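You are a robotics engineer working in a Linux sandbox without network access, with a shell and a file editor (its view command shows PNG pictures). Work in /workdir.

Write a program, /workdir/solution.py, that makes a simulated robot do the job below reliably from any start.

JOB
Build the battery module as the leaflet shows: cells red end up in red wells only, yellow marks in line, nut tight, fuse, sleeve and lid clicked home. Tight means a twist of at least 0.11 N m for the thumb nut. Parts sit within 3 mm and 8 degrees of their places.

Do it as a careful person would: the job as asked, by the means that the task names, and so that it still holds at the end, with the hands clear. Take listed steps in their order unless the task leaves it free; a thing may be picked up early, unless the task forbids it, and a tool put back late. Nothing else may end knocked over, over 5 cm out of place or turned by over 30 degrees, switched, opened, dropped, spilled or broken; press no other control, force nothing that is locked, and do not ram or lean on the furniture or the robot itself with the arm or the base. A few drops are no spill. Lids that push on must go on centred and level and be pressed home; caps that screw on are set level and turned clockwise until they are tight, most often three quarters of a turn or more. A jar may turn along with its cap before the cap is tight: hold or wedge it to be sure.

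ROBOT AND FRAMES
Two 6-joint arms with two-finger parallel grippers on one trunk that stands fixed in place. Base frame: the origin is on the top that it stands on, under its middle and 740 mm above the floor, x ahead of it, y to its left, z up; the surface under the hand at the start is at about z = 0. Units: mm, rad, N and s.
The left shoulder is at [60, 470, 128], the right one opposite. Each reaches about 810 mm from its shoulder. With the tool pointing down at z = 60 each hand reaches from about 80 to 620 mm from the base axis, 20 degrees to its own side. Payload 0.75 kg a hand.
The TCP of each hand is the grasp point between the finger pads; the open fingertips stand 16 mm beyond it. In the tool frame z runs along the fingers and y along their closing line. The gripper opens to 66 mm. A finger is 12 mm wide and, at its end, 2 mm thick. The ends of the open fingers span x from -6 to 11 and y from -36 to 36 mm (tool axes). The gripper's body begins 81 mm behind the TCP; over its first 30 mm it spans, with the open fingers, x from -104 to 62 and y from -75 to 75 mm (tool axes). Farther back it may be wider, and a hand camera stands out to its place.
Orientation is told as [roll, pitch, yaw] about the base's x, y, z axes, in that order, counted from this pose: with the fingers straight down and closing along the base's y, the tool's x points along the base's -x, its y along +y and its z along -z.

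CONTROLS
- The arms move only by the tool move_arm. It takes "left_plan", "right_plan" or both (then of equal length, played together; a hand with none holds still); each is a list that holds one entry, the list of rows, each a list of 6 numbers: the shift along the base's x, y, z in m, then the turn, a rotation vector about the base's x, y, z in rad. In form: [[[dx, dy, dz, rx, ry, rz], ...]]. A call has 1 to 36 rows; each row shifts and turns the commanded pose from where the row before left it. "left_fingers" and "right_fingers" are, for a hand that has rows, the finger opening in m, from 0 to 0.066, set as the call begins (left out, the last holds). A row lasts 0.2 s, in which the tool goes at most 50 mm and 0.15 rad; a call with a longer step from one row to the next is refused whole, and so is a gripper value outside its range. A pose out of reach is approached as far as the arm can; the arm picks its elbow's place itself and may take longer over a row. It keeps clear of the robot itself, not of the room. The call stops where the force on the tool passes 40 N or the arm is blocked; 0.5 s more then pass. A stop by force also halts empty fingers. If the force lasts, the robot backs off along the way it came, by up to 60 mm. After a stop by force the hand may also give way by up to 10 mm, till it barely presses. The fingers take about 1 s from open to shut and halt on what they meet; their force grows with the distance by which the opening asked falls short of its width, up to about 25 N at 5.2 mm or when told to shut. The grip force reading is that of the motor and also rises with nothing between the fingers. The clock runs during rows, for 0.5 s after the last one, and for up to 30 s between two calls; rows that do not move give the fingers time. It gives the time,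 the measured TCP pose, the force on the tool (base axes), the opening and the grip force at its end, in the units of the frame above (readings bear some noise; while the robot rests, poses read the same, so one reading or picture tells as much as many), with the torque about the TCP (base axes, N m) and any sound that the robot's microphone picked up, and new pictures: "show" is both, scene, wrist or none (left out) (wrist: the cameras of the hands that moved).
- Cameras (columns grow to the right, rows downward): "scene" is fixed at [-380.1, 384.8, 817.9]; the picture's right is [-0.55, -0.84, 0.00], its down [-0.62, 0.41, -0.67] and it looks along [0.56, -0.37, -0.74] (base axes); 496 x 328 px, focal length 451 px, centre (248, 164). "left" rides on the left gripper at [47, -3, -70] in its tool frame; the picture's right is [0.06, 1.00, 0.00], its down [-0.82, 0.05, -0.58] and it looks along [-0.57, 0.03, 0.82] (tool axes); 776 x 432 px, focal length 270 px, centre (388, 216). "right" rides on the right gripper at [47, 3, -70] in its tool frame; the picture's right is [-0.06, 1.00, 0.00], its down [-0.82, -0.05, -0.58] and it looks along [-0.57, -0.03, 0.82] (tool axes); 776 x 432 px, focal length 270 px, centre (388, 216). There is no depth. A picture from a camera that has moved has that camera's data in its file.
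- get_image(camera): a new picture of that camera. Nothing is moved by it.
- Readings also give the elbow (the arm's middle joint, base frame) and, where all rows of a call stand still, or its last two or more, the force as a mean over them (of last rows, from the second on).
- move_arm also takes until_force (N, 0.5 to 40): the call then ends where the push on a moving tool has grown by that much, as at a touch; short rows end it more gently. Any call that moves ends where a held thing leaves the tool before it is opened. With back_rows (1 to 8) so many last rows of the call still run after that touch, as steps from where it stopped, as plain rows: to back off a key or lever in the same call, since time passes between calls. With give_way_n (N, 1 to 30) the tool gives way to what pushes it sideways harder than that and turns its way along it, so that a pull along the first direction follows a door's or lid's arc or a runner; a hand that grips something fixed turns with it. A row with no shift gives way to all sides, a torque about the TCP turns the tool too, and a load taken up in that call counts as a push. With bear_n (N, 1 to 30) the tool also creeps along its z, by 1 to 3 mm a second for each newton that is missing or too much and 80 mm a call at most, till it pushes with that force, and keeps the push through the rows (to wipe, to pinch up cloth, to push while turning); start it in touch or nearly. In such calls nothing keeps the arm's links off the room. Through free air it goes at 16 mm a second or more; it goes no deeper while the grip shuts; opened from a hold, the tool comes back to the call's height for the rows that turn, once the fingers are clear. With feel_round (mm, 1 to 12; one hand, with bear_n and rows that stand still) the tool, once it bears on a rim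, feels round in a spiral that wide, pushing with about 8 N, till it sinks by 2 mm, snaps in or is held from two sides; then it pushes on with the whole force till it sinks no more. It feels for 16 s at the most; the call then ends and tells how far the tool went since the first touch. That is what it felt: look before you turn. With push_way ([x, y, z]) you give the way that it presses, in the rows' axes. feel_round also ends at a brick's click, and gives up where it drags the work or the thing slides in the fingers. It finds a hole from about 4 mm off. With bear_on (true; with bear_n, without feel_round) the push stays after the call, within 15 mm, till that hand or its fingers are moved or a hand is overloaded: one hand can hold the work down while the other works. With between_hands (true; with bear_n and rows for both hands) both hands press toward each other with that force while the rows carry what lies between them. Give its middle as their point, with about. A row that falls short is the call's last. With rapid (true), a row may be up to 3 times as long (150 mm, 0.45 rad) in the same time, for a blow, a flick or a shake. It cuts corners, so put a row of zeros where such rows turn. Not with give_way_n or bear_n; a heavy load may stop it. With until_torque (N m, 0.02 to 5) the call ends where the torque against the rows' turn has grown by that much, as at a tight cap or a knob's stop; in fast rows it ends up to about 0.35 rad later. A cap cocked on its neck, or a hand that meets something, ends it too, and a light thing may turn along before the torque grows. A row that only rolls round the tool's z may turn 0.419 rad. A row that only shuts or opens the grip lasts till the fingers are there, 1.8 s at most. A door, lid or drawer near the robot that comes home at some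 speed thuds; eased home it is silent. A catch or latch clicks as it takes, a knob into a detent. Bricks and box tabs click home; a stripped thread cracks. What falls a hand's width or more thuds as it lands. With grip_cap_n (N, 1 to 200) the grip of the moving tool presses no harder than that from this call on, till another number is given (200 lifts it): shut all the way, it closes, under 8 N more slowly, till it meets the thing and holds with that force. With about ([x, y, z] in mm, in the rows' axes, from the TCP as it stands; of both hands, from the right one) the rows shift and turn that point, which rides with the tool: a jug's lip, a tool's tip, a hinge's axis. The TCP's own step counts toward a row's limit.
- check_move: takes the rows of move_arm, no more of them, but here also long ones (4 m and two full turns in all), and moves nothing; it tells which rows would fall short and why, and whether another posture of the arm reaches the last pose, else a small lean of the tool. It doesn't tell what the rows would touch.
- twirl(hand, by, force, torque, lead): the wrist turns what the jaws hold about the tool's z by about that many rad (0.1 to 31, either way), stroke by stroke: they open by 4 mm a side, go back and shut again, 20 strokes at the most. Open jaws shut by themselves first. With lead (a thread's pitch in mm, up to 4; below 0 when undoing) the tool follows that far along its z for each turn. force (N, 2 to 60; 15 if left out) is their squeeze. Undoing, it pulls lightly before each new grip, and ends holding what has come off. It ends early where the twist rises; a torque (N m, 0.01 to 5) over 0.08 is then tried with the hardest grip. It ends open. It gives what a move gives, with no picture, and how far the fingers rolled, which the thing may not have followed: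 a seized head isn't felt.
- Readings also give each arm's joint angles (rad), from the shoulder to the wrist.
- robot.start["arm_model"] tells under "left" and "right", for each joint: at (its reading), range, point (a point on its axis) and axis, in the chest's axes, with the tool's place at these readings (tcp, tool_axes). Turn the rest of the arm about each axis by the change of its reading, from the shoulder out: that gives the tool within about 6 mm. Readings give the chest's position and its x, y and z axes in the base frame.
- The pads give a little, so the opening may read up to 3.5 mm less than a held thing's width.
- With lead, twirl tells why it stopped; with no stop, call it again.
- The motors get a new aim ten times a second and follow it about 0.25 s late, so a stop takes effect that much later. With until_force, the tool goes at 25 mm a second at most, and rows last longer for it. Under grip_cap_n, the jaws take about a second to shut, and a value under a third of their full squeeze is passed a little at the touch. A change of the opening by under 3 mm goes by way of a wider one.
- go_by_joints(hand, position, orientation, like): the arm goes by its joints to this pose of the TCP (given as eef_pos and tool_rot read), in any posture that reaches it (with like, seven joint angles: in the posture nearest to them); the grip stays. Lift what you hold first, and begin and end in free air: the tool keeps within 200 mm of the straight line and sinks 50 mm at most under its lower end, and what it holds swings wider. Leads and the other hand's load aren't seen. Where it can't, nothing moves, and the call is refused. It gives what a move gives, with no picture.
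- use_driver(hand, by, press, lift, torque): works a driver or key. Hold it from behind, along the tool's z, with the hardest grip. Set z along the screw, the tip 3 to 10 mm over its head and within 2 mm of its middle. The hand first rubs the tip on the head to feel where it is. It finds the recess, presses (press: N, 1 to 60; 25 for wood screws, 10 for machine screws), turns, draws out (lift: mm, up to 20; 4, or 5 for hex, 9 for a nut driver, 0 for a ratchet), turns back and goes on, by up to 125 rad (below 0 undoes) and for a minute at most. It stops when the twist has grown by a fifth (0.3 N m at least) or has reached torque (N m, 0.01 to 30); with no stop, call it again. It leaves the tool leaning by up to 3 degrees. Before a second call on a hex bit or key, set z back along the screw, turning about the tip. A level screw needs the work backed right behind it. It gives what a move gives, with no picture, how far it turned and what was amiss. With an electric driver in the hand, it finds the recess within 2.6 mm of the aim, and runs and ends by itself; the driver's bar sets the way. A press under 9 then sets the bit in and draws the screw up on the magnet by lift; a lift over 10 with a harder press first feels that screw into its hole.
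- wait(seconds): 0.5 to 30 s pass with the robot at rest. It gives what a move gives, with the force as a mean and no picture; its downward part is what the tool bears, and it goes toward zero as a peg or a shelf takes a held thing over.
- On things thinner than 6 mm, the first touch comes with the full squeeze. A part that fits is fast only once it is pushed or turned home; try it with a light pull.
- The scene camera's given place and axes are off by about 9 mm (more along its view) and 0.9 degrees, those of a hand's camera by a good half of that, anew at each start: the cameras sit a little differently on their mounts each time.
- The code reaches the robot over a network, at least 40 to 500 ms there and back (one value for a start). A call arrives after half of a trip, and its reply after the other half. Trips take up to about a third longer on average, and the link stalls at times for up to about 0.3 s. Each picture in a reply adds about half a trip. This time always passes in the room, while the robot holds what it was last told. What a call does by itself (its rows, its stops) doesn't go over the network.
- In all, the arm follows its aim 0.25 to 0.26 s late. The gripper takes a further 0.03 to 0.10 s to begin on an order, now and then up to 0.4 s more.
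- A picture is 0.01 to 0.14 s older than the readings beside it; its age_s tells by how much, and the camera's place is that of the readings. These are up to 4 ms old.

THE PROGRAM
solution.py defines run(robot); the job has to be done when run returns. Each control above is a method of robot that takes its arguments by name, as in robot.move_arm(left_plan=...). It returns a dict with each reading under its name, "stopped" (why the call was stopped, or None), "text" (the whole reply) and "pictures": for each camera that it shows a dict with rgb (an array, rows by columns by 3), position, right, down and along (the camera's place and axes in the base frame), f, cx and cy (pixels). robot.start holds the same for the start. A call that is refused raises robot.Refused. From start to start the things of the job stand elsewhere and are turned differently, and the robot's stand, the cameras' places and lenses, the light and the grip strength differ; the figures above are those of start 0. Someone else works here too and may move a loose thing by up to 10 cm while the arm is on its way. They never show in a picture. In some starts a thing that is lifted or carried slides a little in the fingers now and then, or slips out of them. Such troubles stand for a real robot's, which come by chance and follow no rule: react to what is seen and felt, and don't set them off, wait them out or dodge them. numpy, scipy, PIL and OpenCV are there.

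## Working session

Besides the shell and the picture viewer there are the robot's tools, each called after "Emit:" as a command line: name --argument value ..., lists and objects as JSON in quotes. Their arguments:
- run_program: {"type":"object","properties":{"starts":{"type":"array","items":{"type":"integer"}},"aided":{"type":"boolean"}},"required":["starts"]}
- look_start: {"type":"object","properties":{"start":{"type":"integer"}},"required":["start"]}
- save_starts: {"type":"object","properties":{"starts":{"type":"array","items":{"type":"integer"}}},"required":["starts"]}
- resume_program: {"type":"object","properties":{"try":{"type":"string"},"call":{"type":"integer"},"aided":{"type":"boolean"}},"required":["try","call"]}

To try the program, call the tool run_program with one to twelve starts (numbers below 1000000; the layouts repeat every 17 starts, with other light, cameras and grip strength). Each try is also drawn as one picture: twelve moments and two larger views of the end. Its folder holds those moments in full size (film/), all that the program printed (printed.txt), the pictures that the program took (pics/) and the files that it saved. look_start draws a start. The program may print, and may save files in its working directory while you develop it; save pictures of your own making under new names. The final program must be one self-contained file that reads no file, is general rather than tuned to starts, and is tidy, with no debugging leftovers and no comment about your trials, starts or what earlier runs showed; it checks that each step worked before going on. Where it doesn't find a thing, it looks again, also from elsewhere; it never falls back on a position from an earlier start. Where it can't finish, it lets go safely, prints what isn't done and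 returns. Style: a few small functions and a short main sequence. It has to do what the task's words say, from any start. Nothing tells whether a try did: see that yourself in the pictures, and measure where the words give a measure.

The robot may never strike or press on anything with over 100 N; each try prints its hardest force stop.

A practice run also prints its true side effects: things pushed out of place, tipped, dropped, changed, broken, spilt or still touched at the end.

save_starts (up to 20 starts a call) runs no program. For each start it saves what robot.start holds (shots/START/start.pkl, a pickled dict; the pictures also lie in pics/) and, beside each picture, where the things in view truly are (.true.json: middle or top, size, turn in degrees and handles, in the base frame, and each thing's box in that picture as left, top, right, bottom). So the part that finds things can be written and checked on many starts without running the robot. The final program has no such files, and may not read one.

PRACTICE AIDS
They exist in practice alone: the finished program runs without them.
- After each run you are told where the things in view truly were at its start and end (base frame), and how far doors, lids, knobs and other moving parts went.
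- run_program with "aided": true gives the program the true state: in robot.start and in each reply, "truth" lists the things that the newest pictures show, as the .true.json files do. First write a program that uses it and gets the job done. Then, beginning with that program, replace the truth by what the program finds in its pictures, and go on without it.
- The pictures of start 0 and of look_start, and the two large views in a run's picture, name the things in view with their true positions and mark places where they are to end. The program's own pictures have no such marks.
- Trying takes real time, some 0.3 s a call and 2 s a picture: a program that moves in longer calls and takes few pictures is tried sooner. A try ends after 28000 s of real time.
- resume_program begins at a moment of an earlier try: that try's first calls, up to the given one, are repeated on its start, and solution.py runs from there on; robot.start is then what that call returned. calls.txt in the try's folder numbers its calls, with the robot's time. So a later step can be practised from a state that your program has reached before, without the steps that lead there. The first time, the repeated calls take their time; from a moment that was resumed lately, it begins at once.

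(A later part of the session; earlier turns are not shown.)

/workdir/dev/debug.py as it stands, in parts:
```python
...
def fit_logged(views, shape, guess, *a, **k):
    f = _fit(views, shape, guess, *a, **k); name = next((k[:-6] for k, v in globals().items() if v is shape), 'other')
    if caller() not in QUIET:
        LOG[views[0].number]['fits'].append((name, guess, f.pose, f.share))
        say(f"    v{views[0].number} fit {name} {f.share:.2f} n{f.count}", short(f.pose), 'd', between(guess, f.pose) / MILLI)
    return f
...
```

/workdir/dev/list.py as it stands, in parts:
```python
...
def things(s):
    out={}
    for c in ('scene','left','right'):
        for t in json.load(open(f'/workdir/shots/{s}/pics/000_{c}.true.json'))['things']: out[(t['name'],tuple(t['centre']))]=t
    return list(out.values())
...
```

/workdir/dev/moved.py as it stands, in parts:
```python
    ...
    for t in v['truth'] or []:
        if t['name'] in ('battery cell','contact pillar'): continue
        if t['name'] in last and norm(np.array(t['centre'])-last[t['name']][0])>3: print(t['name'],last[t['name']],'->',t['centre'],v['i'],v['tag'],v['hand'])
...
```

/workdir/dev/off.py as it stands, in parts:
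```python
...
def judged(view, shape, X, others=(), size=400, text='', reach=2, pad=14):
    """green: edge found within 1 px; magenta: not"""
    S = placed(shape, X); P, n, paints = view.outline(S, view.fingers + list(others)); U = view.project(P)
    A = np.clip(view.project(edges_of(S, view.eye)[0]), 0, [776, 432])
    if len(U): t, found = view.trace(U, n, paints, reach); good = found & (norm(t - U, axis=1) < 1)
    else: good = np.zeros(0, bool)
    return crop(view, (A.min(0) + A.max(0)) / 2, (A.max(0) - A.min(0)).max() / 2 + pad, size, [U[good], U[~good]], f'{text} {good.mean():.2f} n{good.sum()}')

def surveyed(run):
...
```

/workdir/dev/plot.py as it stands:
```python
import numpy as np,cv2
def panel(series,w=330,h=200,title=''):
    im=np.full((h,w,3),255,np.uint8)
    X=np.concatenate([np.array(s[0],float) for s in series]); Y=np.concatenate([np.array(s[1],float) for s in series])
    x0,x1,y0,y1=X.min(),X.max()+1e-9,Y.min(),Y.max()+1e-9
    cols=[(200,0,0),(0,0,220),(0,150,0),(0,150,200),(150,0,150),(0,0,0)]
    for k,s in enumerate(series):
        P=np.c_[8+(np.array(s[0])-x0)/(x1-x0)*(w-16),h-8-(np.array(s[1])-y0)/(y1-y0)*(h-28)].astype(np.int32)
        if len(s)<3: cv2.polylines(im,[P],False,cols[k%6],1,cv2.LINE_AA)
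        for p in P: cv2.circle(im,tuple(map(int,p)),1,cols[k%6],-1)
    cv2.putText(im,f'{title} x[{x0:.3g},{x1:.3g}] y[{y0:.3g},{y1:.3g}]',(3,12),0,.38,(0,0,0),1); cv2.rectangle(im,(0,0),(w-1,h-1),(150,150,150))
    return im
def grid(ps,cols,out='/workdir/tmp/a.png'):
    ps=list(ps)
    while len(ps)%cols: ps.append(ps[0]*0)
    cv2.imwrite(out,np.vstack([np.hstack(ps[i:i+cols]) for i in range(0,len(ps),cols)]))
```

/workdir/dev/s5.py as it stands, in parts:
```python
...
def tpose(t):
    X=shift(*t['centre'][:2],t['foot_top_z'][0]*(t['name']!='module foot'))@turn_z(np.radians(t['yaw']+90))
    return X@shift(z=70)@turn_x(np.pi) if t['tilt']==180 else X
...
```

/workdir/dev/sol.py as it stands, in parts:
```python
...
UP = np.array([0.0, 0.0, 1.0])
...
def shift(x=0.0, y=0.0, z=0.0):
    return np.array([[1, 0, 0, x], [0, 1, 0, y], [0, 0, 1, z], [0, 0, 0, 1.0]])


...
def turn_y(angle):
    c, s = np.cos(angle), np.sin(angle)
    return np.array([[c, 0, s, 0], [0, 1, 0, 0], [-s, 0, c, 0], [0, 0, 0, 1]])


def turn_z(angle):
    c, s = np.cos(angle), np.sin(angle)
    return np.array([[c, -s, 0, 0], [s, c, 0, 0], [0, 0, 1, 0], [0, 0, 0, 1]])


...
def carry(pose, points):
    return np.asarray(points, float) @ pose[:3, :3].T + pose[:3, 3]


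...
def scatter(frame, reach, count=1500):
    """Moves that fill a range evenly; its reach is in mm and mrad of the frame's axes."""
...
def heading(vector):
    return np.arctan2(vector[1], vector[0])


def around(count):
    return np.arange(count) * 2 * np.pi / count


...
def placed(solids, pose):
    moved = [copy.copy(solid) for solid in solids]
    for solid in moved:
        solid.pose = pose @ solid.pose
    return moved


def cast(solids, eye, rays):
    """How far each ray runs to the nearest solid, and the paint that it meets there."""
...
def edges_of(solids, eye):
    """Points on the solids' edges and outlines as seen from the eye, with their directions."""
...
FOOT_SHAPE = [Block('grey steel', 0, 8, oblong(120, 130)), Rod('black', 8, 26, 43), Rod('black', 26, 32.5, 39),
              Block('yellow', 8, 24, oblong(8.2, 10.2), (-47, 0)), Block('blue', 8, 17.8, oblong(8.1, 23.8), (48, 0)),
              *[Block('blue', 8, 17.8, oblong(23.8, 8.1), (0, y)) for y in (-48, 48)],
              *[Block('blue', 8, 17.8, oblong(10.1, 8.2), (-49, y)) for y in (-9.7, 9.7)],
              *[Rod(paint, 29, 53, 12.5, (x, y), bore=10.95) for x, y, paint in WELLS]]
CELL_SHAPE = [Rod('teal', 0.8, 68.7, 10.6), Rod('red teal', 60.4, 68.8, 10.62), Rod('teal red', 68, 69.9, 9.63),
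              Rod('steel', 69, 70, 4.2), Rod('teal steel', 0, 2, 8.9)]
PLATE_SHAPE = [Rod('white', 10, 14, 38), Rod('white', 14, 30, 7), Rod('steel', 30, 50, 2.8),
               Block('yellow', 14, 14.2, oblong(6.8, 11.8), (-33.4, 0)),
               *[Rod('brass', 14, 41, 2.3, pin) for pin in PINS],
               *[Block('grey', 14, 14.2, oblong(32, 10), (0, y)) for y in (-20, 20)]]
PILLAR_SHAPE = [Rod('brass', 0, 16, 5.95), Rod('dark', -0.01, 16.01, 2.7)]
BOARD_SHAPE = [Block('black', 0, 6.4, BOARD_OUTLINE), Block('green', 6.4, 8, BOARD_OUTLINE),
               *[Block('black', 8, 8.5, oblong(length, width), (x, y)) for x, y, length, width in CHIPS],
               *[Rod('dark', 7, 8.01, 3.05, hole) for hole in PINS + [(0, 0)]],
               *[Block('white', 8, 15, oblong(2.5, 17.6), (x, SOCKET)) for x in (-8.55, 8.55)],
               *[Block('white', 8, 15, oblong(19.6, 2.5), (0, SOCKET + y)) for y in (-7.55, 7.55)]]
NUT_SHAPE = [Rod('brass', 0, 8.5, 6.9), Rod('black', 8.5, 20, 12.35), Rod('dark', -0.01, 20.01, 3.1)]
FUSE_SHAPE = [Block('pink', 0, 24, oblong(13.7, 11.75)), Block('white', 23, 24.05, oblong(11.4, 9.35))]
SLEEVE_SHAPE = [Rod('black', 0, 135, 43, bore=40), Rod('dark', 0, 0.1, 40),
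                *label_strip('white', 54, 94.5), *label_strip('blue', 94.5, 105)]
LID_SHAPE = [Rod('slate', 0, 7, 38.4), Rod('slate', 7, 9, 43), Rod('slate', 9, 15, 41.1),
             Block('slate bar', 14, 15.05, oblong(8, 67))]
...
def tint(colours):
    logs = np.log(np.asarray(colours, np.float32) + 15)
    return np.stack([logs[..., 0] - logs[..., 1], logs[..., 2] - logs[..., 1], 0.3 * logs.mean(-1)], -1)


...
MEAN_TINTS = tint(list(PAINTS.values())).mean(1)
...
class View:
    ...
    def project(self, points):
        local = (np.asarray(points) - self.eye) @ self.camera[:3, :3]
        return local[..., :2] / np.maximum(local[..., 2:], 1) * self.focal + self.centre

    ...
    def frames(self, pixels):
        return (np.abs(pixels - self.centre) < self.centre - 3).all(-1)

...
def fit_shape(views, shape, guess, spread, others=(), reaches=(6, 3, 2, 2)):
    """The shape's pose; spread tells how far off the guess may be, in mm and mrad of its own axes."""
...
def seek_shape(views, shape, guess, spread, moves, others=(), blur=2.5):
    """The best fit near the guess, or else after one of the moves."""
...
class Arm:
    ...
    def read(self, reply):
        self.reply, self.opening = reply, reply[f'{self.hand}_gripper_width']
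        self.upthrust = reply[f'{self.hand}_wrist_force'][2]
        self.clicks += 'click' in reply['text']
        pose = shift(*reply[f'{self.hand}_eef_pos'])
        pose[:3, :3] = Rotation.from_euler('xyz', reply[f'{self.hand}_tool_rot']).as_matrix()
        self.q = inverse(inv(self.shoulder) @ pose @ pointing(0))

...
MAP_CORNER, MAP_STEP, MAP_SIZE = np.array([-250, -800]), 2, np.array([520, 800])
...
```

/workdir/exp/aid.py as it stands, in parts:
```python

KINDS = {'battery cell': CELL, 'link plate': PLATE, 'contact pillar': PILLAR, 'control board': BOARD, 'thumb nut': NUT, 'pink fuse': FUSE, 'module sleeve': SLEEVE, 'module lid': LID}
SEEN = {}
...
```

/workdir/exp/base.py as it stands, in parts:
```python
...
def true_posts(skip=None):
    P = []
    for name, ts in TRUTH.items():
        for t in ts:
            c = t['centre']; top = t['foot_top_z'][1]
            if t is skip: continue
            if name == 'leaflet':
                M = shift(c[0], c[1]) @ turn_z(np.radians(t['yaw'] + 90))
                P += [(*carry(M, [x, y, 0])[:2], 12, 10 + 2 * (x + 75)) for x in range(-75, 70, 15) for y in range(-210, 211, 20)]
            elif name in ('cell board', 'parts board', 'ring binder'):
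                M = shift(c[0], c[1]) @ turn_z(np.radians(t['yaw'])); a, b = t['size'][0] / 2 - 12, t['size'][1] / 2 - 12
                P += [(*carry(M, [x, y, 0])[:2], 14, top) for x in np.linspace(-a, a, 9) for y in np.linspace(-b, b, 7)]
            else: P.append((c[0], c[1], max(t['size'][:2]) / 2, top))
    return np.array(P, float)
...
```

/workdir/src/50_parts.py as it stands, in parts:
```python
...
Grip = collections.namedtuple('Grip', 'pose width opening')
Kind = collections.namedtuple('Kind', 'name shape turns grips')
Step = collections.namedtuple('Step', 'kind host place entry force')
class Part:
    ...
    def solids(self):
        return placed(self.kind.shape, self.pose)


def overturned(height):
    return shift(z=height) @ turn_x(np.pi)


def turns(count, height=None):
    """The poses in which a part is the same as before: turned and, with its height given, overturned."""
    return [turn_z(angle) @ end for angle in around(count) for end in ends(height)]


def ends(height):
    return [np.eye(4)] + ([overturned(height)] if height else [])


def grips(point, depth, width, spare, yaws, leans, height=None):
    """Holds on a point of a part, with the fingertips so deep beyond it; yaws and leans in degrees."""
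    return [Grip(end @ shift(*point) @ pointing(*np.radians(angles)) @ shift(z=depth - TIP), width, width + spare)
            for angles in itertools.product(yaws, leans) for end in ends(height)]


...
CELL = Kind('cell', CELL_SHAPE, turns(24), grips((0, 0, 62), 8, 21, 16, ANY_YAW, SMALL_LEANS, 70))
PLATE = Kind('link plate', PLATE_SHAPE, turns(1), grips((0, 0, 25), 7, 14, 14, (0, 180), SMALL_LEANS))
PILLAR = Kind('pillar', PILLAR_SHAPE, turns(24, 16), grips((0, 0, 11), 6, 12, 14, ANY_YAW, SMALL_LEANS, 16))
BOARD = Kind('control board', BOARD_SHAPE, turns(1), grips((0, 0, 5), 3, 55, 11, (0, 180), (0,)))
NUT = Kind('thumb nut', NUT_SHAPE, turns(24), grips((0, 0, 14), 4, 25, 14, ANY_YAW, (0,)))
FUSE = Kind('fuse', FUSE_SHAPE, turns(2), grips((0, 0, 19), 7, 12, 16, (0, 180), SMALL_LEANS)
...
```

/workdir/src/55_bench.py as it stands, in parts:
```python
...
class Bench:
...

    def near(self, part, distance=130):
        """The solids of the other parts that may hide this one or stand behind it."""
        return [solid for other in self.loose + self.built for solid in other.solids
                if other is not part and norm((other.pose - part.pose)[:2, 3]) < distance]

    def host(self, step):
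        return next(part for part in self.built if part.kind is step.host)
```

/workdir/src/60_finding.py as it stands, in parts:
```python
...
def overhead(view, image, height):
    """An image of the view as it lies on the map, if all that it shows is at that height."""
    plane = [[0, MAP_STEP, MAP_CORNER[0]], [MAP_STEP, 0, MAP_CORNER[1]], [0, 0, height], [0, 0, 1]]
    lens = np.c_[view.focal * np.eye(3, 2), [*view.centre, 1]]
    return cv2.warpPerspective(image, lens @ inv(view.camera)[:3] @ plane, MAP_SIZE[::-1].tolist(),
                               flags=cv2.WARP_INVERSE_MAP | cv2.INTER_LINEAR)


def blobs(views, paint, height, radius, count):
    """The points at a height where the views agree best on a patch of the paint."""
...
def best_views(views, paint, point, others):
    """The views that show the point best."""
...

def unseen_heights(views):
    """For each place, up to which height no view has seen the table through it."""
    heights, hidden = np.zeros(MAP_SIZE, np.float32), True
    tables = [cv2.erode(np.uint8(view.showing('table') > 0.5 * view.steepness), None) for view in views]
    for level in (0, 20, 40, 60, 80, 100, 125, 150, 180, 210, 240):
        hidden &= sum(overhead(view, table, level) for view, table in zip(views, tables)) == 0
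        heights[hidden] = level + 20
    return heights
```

View /workdir/tmp/a.png

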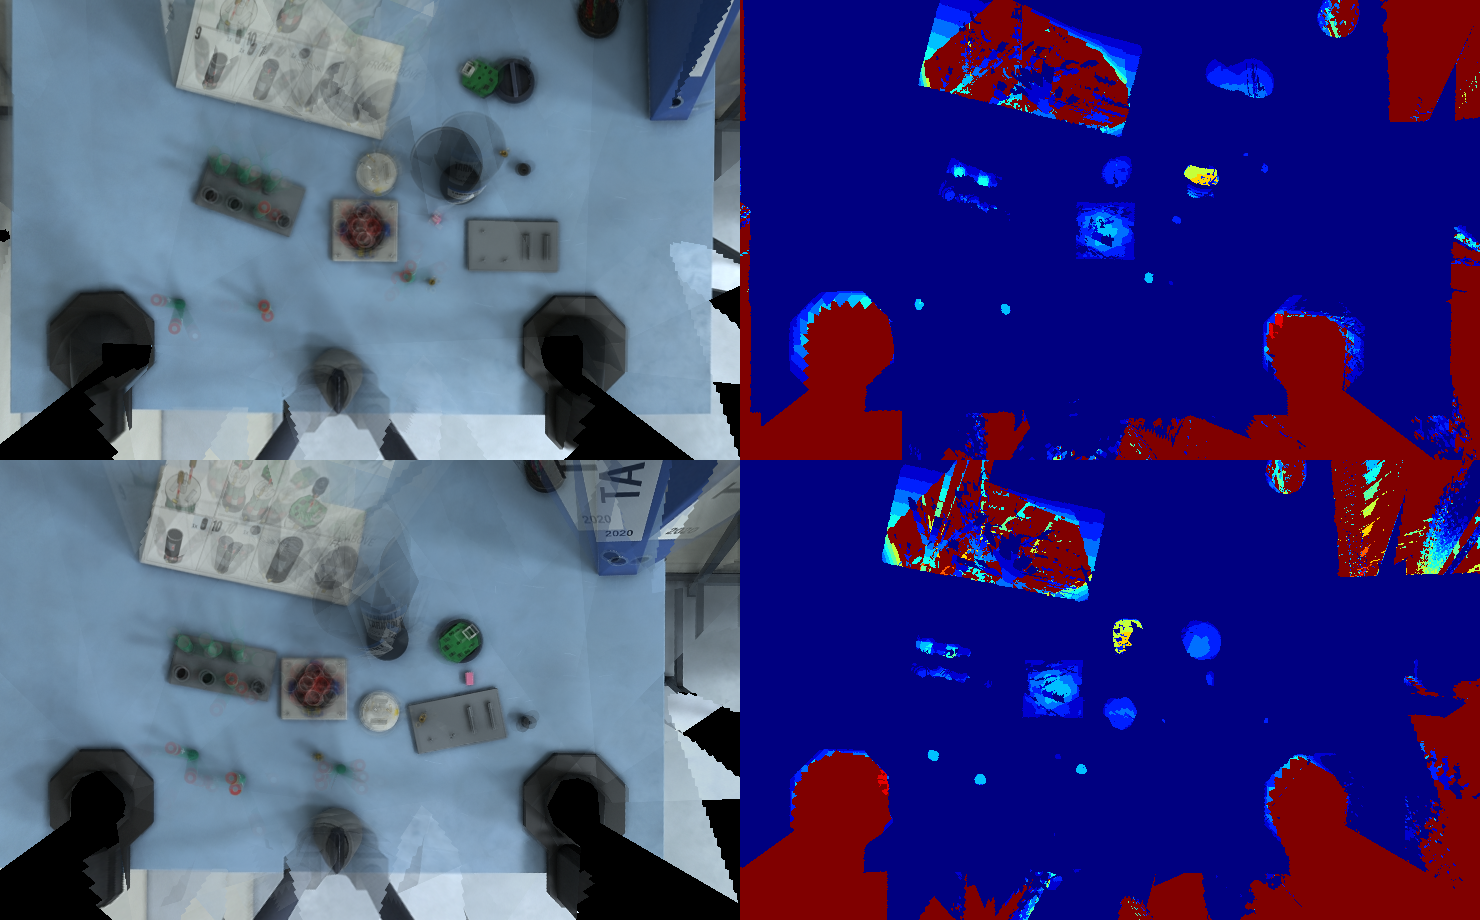

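```bash
cd /workdir && python - <<'E'
s=open('src/60_finding.py').read()
a=s.index("def unseen_heights")
s=s[:a]+'''def leeway(kind, pose, spread):
    """A spread along the base's axes as one along the part's own; a round part is not turned."""
    own = (spread.reshape(2, 3) @ np.abs(pose[:3, :3])).ravel()
    return own if len(kind.turns) < 4 else np.r_[own[:5], 1]


def find_at(views, kind, point, postures, others):
    """The best fit of a part whose middle is near the point; it tries the postures till one fits well."""
    views, fits = best_views(views, kind.paint, point, others), []
    for rests, tilt in postures:
        guesses, reach = [], 4 + kind.radius / 5
        moves = scatter(shift(*point), np.array([reach, reach, 8, 0, 0, 270]), 700)
        for rest in rests:
            pose = shift(*(point - carry(rest, kind.middle * UP))) @ rest
            scores = sum(view.scores(placed(kind.shape, pose), moves, others, 1.8) for view in views)
            guesses.append((scores.max(), moves[scores.argmax()] @ pose))
        spread = np.array([6, 6, 6, tilt, tilt, 200])
        fits += [fit_shape(views, kind.shape, guess, leeway(kind, guess, spread), others, (4, 3, 2, 2))
                 for _, guess in sorted(guesses, key=lambda guess: -guess[0])[:3]]
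        if max(fit.share for fit in fits) > 0.7:
            break
    return max(fits, key=lambda fit: fit.share)


def find_parts(views, kind, count, known, anyhow=False):
    """Up to so many parts of a kind besides the known ones; anyhow: also aslant and on top of things."""
    searches = [(kind.middle + 4, kind.postures), (kind.radius, kind.postures[1:])]
    searches += [(height, kind.postures + [ASLANT]) for height in range(15, 150, 20) if anyhow]
    finds = []
    for height, postures in searches:
        for point in blobs(views, kind.paint, height, kind.radius, 2 * count + 5) if postures else ():
            sure = [part for share, part in finds if share > 0.55]
            if len(sure) >= count:
                return sure
            if not any(part.covers(point) for part in known + sure):
                fit = find_at(views, kind, point, postures, solids_near(known + sure, point))
                finds.append((fit.share, Part(kind, fit.pose)))
    parts = []
    for share, part in sorted(finds, key=lambda find: -find[0]):
        if share > 0.4 and not any(other.covers(part.middle) for other in known + parts):
            parts.append(part)
    return parts[:count]


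def hidden_heights(views):
    """For each place, up to which height no view has seen bare table through it."""
    heights, hidden = np.zeros(MAP_SIZE, np.float32), True
    hues = [tint(cv2.blur(view.image, (3, 3))) - MEAN_TINTS[0] for view in views]
    tables = [cv2.erode(np.uint8((norm(hue * [1, 1, 0.4], axis=2) < 0.1) & (view.steepness > 0)), None)
              for view, hue in zip(views, hues)]
    for level in range(0, 260, 20):
        hidden &= sum(overhead(view, table, level) for view, table in zip(views, tables)) == 0
        heights[hidden] = level + 20
    return heights
'''
open('src/60_finding.py','w').write(s)
s=open('src/50_parts.py').read()
s=s.replace("'name shape turns grips'","'name shape paint middle radius postures turns grips'")
s=s.replace('''        return placed(self.kind.shape, self.pose)
''','''        return placed(self.kind.shape, self.pose)

    @property
    def middle(self):
        return carry(self.pose, self.kind.middle * UP)

    def covers(self, point):
        """Whether the point lies in or under the part."""
        eye = point + 1000 * UP
        return cast(self.solids, eye, point + [(0, 0, 0), (3, 0, 0), (-2, 3, 0), (-2, -3, 0)] - eye)[0].min() < 1.003


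def solids_near(parts, point):
    """The solids of those parts that may hide the point or stand behind it."""
    return [solid for part in parts if norm((part.middle - point)[:2]) < 70 + 2 * part.kind.radius
            for solid in part.solids]
''')
a=s.index("ANY_YAW"); b=s.index("STEPS =")
s=s[:a]+'''def tilted(tilts, rolls=(0,)):
    return [turn_z(yaw) @ turn_y(np.radians(tilt)) @ turn_z(np.radians(roll))
            for yaw, tilt, roll in itertools.product(around(12), tilts, rolls)]


# ways in which a part may rest, each with the mrad by which it may be tilted further
UPRIGHT, EITHER_END = ([np.eye(4)], 15), (ends(1), 15)
TURNED, PROPPED, LYING, ASLANT = (tilted([0]), 15), (tilted([0]), 250), (tilted([90]), 15), (tilted([25, 65, 115, 155]), 250)

ANY_YAW, SMALL_LEANS = range(0, 360, 15), (-30, -15, 0, 15, 30, 45)
FOOT = Kind('foot', FOOT_SHAPE, 'red', 45, 35, [], turns(1), [])
CELL = Kind('cell', CELL_SHAPE, 'teal', 35, 12, [EITHER_END, LYING], turns(24),
            grips((0, 0, 62), 8, 21, 16, ANY_YAW, SMALL_LEANS, 70))
PLATE = Kind('link plate', PLATE_SHAPE, 'white', 12, 38, [TURNED], turns(1),
             grips((0, 0, 25), 7, 14, 14, (0, 180), SMALL_LEANS))
PILLAR = Kind('pillar', PILLAR_SHAPE, 'brass', 8, 7, [UPRIGHT, LYING], turns(24, 16),
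              grips((0, 0, 11), 6, 12, 14, ANY_YAW, SMALL_LEANS, 16))
BOARD = Kind('control board', BOARD_SHAPE, 'green', 10, 32, [PROPPED], turns(1),
             grips((0, 0, 5), 3, 55, 11, (0, 180), (0,)))
NUT = Kind('thumb nut', NUT_SHAPE, 'black', 13, 13, [UPRIGHT], turns(24), grips((0, 0, 14), 4, 25, 14, ANY_YAW, (0,)))
FUSE = Kind('fuse', FUSE_SHAPE, 'pink', 12, 9, [TURNED, (tilted([90], (0, 90)), 15)], turns(2),
            grips((0, 0, 19), 7, 12, 16, (0, 180), SMALL_LEANS) + grips((0, 0, 19), 7, 14, 14, (90, 270), SMALL_LEANS))
SLEEVE = Kind('sleeve', SLEEVE_SHAPE, 'black', 120, 43, [TURNED], turns(1),
              [grip._replace(pose=turn @ grip.pose) for turn in turns(24)
               for grip in grips((0, 41.5, 125), 10, 3, 16, (0, 180), SMALL_LEANS)])
LID = Kind('lid', LID_SHAPE, 'slate', 9, 43, [TURNED], turns(2), grips((0, 0, 11), 5, 8, 14, (90, 270), (-15, 0, 15, 30)))

'''+s[b:]
open('src/50_parts.py','w').write(s)
s=open('src/55_bench.py').read()
a=s.index("    def near"); b=s.index("    def host")
s=s[:a]+'''    def near(self, part):
        return solids_near([other for other in self.loose + self.built if other is not part], part.middle)

'''+s[b:]
open('src/55_bench.py','w').write(s)
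E
cd dev; cat > c3.py <<'E'
from off import *
KINDS = {'module sleeve': SLEEVE,'battery cell': CELL, 'link plate': PLATE, 'control board': BOARD, 'module lid': LID,'thumb nut': NUT,'contact pillar': PILLAR,  'pink fuse': FUSE }
_fa=sol.find_at; TR=[]
def fa(views,kind,point,*a):
    f=_fa(views,kind,point,*a); TR.append((point,f)); return f
sol.find_at=fa
for run in sys.argv[1:]:
    L,V,foot,T=surveyed(run); known=[Part(FOOT,foot)]; print(run)
    if os.environ.get('SWEEP'): V=V[:16]
    for name,kind in KINDS.items():
        t0=time.time(); TR.clear(); ts=[t for t in T if t['name']==name]
        ps=find_parts(V,kind,len(ts),known); known+=ps; out=[]
        for p in ps:
            t=min(ts,key=lambda t:norm(p.middle[:2]-t['centre'][:2])); f=[f for _,f in TR if f.pose is p.pose][0]; d=p.middle[:2]-t['centre'][:2]
            tilt=np.degrees(np.arccos(np.clip(p.pose[2,2],-1,1))); yaw=(np.degrees(heading(p.pose[:,0]))-t['yaw']-90+180)%360-180; z=edges_of(p.solids,1e4*UP)[0][:,2].min()-t['foot_top_z'][0]
            out.append(f"{f.share:.2f}"+(f" BAD{p.middle}" if norm(d)>14 else '')+(f" z{z:.0f}" if abs(z)>3 else '')+(f" tilt{tilt:.0f}/{t['tilt']}" if abs(tilt-t['tilt'])>3 or t['tilt']%180 else '')+(f" yaw{yaw:.0f}" if len(kind.turns)<4 else ''))
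        print(f"  {kind.name[:6]} {len(ps)}/{len(ts)} {time.time()-t0:.0f}s",'; '.join(out),'| rejected',[round(float(f.share),2) for _,f in TR if not any(f.pose is p.pose for p in ps)])
E
cat > par.sh <<'E'
#!/bin/bash
# par.sh script run... : two at a time
export OMP_NUM_THREADS=1 OPENBLAS_NUM_THREADS=1; s=$1; shift
printf '%s\n' "$@" | xargs -P2 -I{} sh -c "python $s {} > ../tmp/out_{} 2>&1"; for r in "$@"; do cat ../tmp/out_$r; done
E
chmod +x par.sh; ./par.sh c3.py 018_start{1,2,5,9,14,16}
```

```text
018_start1
  sleeve 1/1 1s 0.66 z-4 yaw-168 | rejected []
  cell 7/7 18s 0.87; 0.75; 0.70; 0.68; 0.67; 0.57; 0.51 | rejected [0.18, 0.25, 0.3, 0.09, 0.37, 0.24, 0.34, 0.28, 0.42, 0.14, 0.06, 0.23, 0.37, 0.14, 0.27, 0.1, 0.34, 0.06, 0.15, 0.29, 0.09, 0.11, 0.06, 0.28, 0.39]
  link p 1/1 1s 0.83 z9 yaw0 | rejected []
  contro 1/1 1s 0.67 yaw-0 | rejected []
  lid 1/1 4s 0.55 BAD[389.8 -97.1   9.1] yaw-43 | rejected [0.44, 0.18, 0.25, 0.3, 0.26, 0.26]
  thumb  1/1 0s 0.97 | rejected []
  pillar 2/2 1s 0.68; 0.76 | rejected []
  fuse 1/1 2s 0.98 z3 tilt90/90 yaw-143 | rejected []
018_start2
  sleeve 1/1 1s 0.65 z-4 yaw146 | rejected []
  cell 7/7 3s 0.79; 0.73; 0.64; 0.65; 0.56; 0.72; 0.73 | rejected []
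  link p 1/1 1s 0.91 z10 yaw-0 | rejected []
  contro 1/1 1s 0.53 tilt19/18 yaw1 | rejected []
  lid 1/1 1s 0.97 yaw-1 | rejected []
  thumb  1/1 0s 0.97 | rejected []
  pillar 2/2 1s 0.90 tilt90/90; 0.83 tilt90/90 | rejected []
  fuse 1/1 1s 0.94 yaw-5 | rejected []
018_start5
  sleeve 1/1 1s 0.83 yaw-128 | rejected []
  cell 7/7 18s 0.96; 0.84; 0.83; 0.77; 0.67; 0.59; 0.54 BAD[359.   33.8  30. ] z11 tilt90/180 | rejected [0.43, 0.48, 0.15, 0.31, 0.39, 0.22, 0.4, 0.26, 0.22, 0.1, 0.35, 0.28, 0.29, 0.08, 0.17, 0.07, 0.13, 0.51, 0.02, 0.32, 0.04, 0.41, 0.08, 0.08, 0.3]
  link p 1/1 1s 0.81 z10 yaw0 | rejected []
  contro 1/1 1s 0.58 tilt23/23 yaw-1 | rejected []
  lid 1/1 1s 0.93 yaw180 | rejected []
  thumb  1/1 0s 0.96 | rejected [0.53]
  pillar 2/2 1s 0.81; 0.74 | rejected []
  fuse 1/1 1s 0.96 yaw-179 | rejected []
018_start9
  sleeve 0/1 4s  | rejected [0.29, 0.06, 0.28, 0.16, 0.17, 0.14, 0.02]
  cell 7/7 17s 0.77; 0.75; 0.72; 0.66; 0.56; 0.47; 0.46 | rejected [0.23, 0.45, 0.28, 0.22, 0.24, 0.08, 0.06, 0.39, 0.15, 0.32, 0.11, 0.3, 0.12, 0.15, 0.39, 0.39, 0.1, 0.1, 0.06, 0.27, 0.15, 0.09, 0.2, 0.35]
  link p 1/1 1s 0.68 z11 yaw-1 | rejected []
  contro 1/1 1s 0.51 tilt17/25 yaw1 | rejected []
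  lid 1/1 1s 0.89 z-4 yaw-179 | rejected []
  thumb  1/1 0s 0.60 | rejected []
  pillar 2/2 1s 0.70; 0.58 BAD[480.2 -61.5  14.4] z8 tilt90/0 | rejected [0.55]
  fuse 1/1 2s 0.56 yaw176 | rejected []
018_start14
  sleeve 1/1 1s 0.77 z-3 yaw99 | rejected []
  cell 7/7 19s 0.77; 0.70; 0.63; 0.61; 0.52; 0.51 z5; 0.49 z5 | rejected [0.2, 0.64, 0.31, 0.23, 0.06, 0.17, 0.27, 0.29, 0.14, 0.09, 0.04, 0.22, 0.22, 0.14, 0.13, 0.23, 0.05, 0.04, 0.32, 0.26, 0.08, 0.13, 0.25, 0.28, 0.28, 0.19, 0.16]
  link p 1/1 1s 0.81 z10 yaw-1 | rejected []
  contro 1/1 1s 0.40 z4 tilt8/14 yaw0 | rejected []
  lid 1/1 1s 0.94 yaw-180 | rejected []
  thumb  1/1 0s 0.89 | rejected []
  pillar 2/2 1s 0.75; 0.62 z-3 | rejected []
  fuse 1/1 1s 0.88 yaw-4 | rejected []
018_start16
  sleeve 0/1 4s  | rejected [0.12, 0.24, 0.23, 0.21, 0.12, 0.04, 0.16]
  cell 7/7 17s 0.76; 0.71; 0.71; 0.65; 0.61; 0.55; 0.53 BAD[330.  271.7  35.5] z-8 | rejected [0.52, 0.35, 0.28, 0.2, 0.14, 0.21, 0.39, 0.36, 0.42, 0.23, 0.25, 0.44, 0.11, 0.19, 0.36, 0.21, 0.27, 0.39, 0.18, 0.28, 0.41, 0.38, 0.2, 0.25, 0.11]
  link p 1/1 2s 0.88 z11 yaw1 | rejected [0.16, 0.21]
  contro 1/1 1s 0.48 z6 tilt11/18 yaw2 | rejected []
  lid 1/1 1s 0.75 yaw-2 | rejected []
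  thumb  1/1 0s 0.83 | rejected []
  pillar 2/2 1s 0.75; 0.73 z4 tilt90/90 | rejected []
  fuse 1/1 1s 0.87 yaw1 | rejected []
```

```bash
cd /workdir/dev; cat > c4.py <<'E'
from off import *
from s5 import tpose
P=[]
for run,name,kind in (('018_start9','module sleeve',SLEEVE),('018_start16','module sleeve',SLEEVE),('018_start16','control board',BOARD),('018_start5','battery cell',CELL)):
    L,V,foot,T=surveyed(run); t=[t for t in T if t['name']==name and (kind is not CELL or t['centre'][1]==14)][0]; X=shift(3)@tpose(t); p=carry(X,kind.middle*UP)
    print(p,np.array(list(blobs(V,kind.paint,kind.middle+4,kind.radius,3 if kind is not CELL else 10)))[:,:2].tolist())
    B=best_views(V,kind.paint,p,[]); f=find_at(V,kind,p,kind.postures[:1],[]); print(f.share)
    P+=[judged(v,kind.shape,f.pose,size=240,text=V.index(v)) for v in B]
grid(P,6)
E
python c4.py
```

```text
[ 290. -167.  120.] [[310, -150], [392, 656], [8, 6]]
0.845771144278607
[386. -90. 120.] [[448, -664], [392, -60], [306, -266]]
0.8057553956834532
[ 295. -364.    7.] [[290, -370], [394, 338], [384, 256]]
0.45454545454545453
[354.  14.  43.] [[300, 62], [80, -218], [80, -84], [350, 118], [360, 12], [224, 134], [354, 60], [222, 114], [304, 82], [298, 42]]
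0.4470588235294118
```

View /workdir/tmp/a.png

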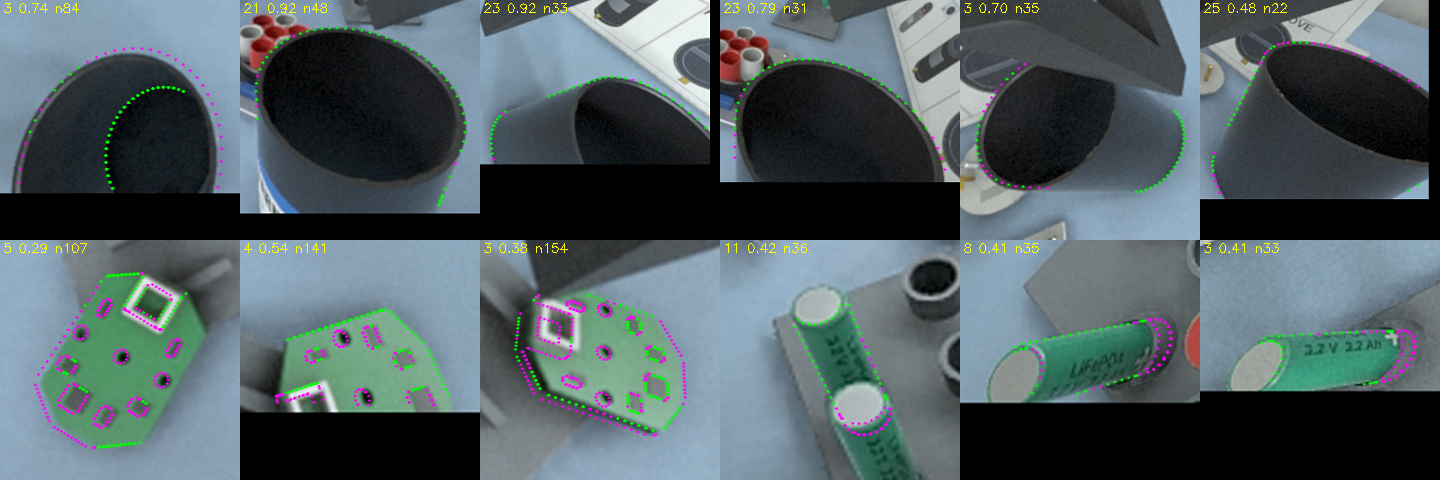

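```bash
cd /workdir/dev; cat > c5.py <<'E'
from off import *
from s5 import tpose
for run in sys.argv[1:]:
    L,V,foot,T=surveyed(run); print(run)
    for name,kind in (('link plate',PLATE),('module lid',LID),('thumb nut',NUT),('module foot',FOOT)):
        t=[t for t in T if t['name']==name][0]; X=tpose(t) if kind is not FOOT else foot; out=[]
        for i,v in enumerate(V):
            if not v.frames(v.project(X[:3,3])) or norm(v.eye-X[:3,3])>480: continue
            f=seek_shape([v],kind.shape,X,leeway(kind,X,np.array([9,9,.1,3,3,30])),scatter(X,np.array([12,12,0,0,0,0]),300))
            if f.share>.6: out.append('%d:(%.0f,%.0f)'%(i,*(f.pose-X)[:2,3]))
        print(' ',kind.name[:5],' '.join(out))
E
./par.sh c5.py 018_start{9,14,16}
```

```text
018_start9
  link  21:(-1,1)
  lid 3:(2,-0) 6:(6,-1)
  thumb 3:(1,2) 4:(3,1)
  foot 0:(1,0) 1:(0,2) 8:(-0,-1) 9:(1,-1) 11:(-1,-1) 16:(0,0) 17:(0,1) 18:(0,1) 19:(0,1) 20:(-1,-3) 22:(-0,-0) 23:(-0,-0) 24:(-0,-0) 25:(-0,-0)
018_start14
  link  0:(4,-3) 2:(1,-2) 3:(2,-3) 8:(3,-4) 10:(0,1) 17:(3,-3) 18:(-0,-1) 19:(3,-3) 20:(3,-3) 22:(1,-3) 23:(1,-3) 24:(2,-4) 25:(3,-3) 26:(2,-4)
  lid 3:(-3,-6) 5:(-2,-5)
  thumb 3:(-3,-3) 4:(-3,-4) 5:(-2,-3) 6:(-3,-3)
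  foot 0:(2,0) 1:(-0,1) 2:(-0,2) 8:(0,-1) 9:(2,-1) 11:(-0,-1) 16:(1,-0) 17:(0,0) 19:(0,0) 20:(1,0) 21:(-0,0) 22:(-1,-0) 23:(-0,-0) 24:(-0,-1) 25:(0,-0) 26:(0,-1)
018_start16
  link  9:(3,5) 10:(2,5) 11:(1,4) 17:(1,6) 18:(1,6) 19:(1,6) 20:(1,7) 21:(1,7) 22:(-0,4) 24:(1,4) 25:(0,4)
  lid 3:(2,3) 4:(-1,3) 5:(3,4) 17:(6,2)
  thumb 0:(3,0) 2:(4,2) 5:(4,0)
  foot 0:(1,-0) 1:(0,3) 2:(-1,2) 8:(0,-0) 9:(1,-1) 11:(-0,-2) 16:(2,0) 17:(-1,0) 18:(-0,0) 19:(-0,0) 20:(0,1) 21:(-1,1) 22:(-0,-0) 24:(-0,-1) 25:(-0,-1)
```

```bash
cd /workdir && wc -l src/*.py dev/*.py exp/*.py && cat dev/build.sh
```

```text
   126 src/10_geometry.py
   122 src/20_solids.py
    46 src/25_shapes.py
   178 src/30_vision.py
   135 src/40_arm.py
    61 src/45_ways.py
    88 src/50_parts.py
    29 src/55_bench.py
   110 src/60_finding.py
    63 src/70_plan.py
    96 src/80_handling.py
    40 src/85_survey.py
    19 dev/c1.py
     9 dev/c2.py
    17 dev/c3.py
     9 dev/c4.py
    11 dev/c5.py
    11 dev/cal1.py
    47 dev/debug.py
    32 dev/fit_sag.py
    17 dev/geo_foot.py
    35 dev/lib0.py
    56 dev/lib1.py
    10 dev/list.py
    18 dev/mont.py
     8 dev/moved.py
    67 dev/off.py
    16 dev/plot.py
     9 dev/s1.py
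    16 dev/s2.py
    34 dev/s3.py
    33 dev/s4.py
    23 dev/s5.py
     9 dev/s6.py
    11 dev/s7.py
     8 dev/show.py
  1094 dev/sol.py
    18 dev/t1.py
    10 dev/t2.py
    26 dev/t3.py
    18 dev/t4.py
     9 dev/t5.py
    14 dev/t6.py
    24 dev/t7.py
    12 dev/t8.py
   128 dev/vis1.py
    23 exp/aid.py
    49 exp/base.py
    55 exp/e1.py
    28 exp/e2.py
    12 exp/e3.py
    37 exp/e4.py
    14 exp/e5.py
    12 exp/e6.py
  3202 total
#!/bin/bash
# build.sh [extra files...] : solution.py = src/* + extras ; dev/sol.py = src/* only
cd /workdir; cat src/*.py > dev/sol.py; cat src/*.py "$@" > solution.py; python -c "import ast;ast.parse(open('solution.py').read())" && wc -l solution.py
```

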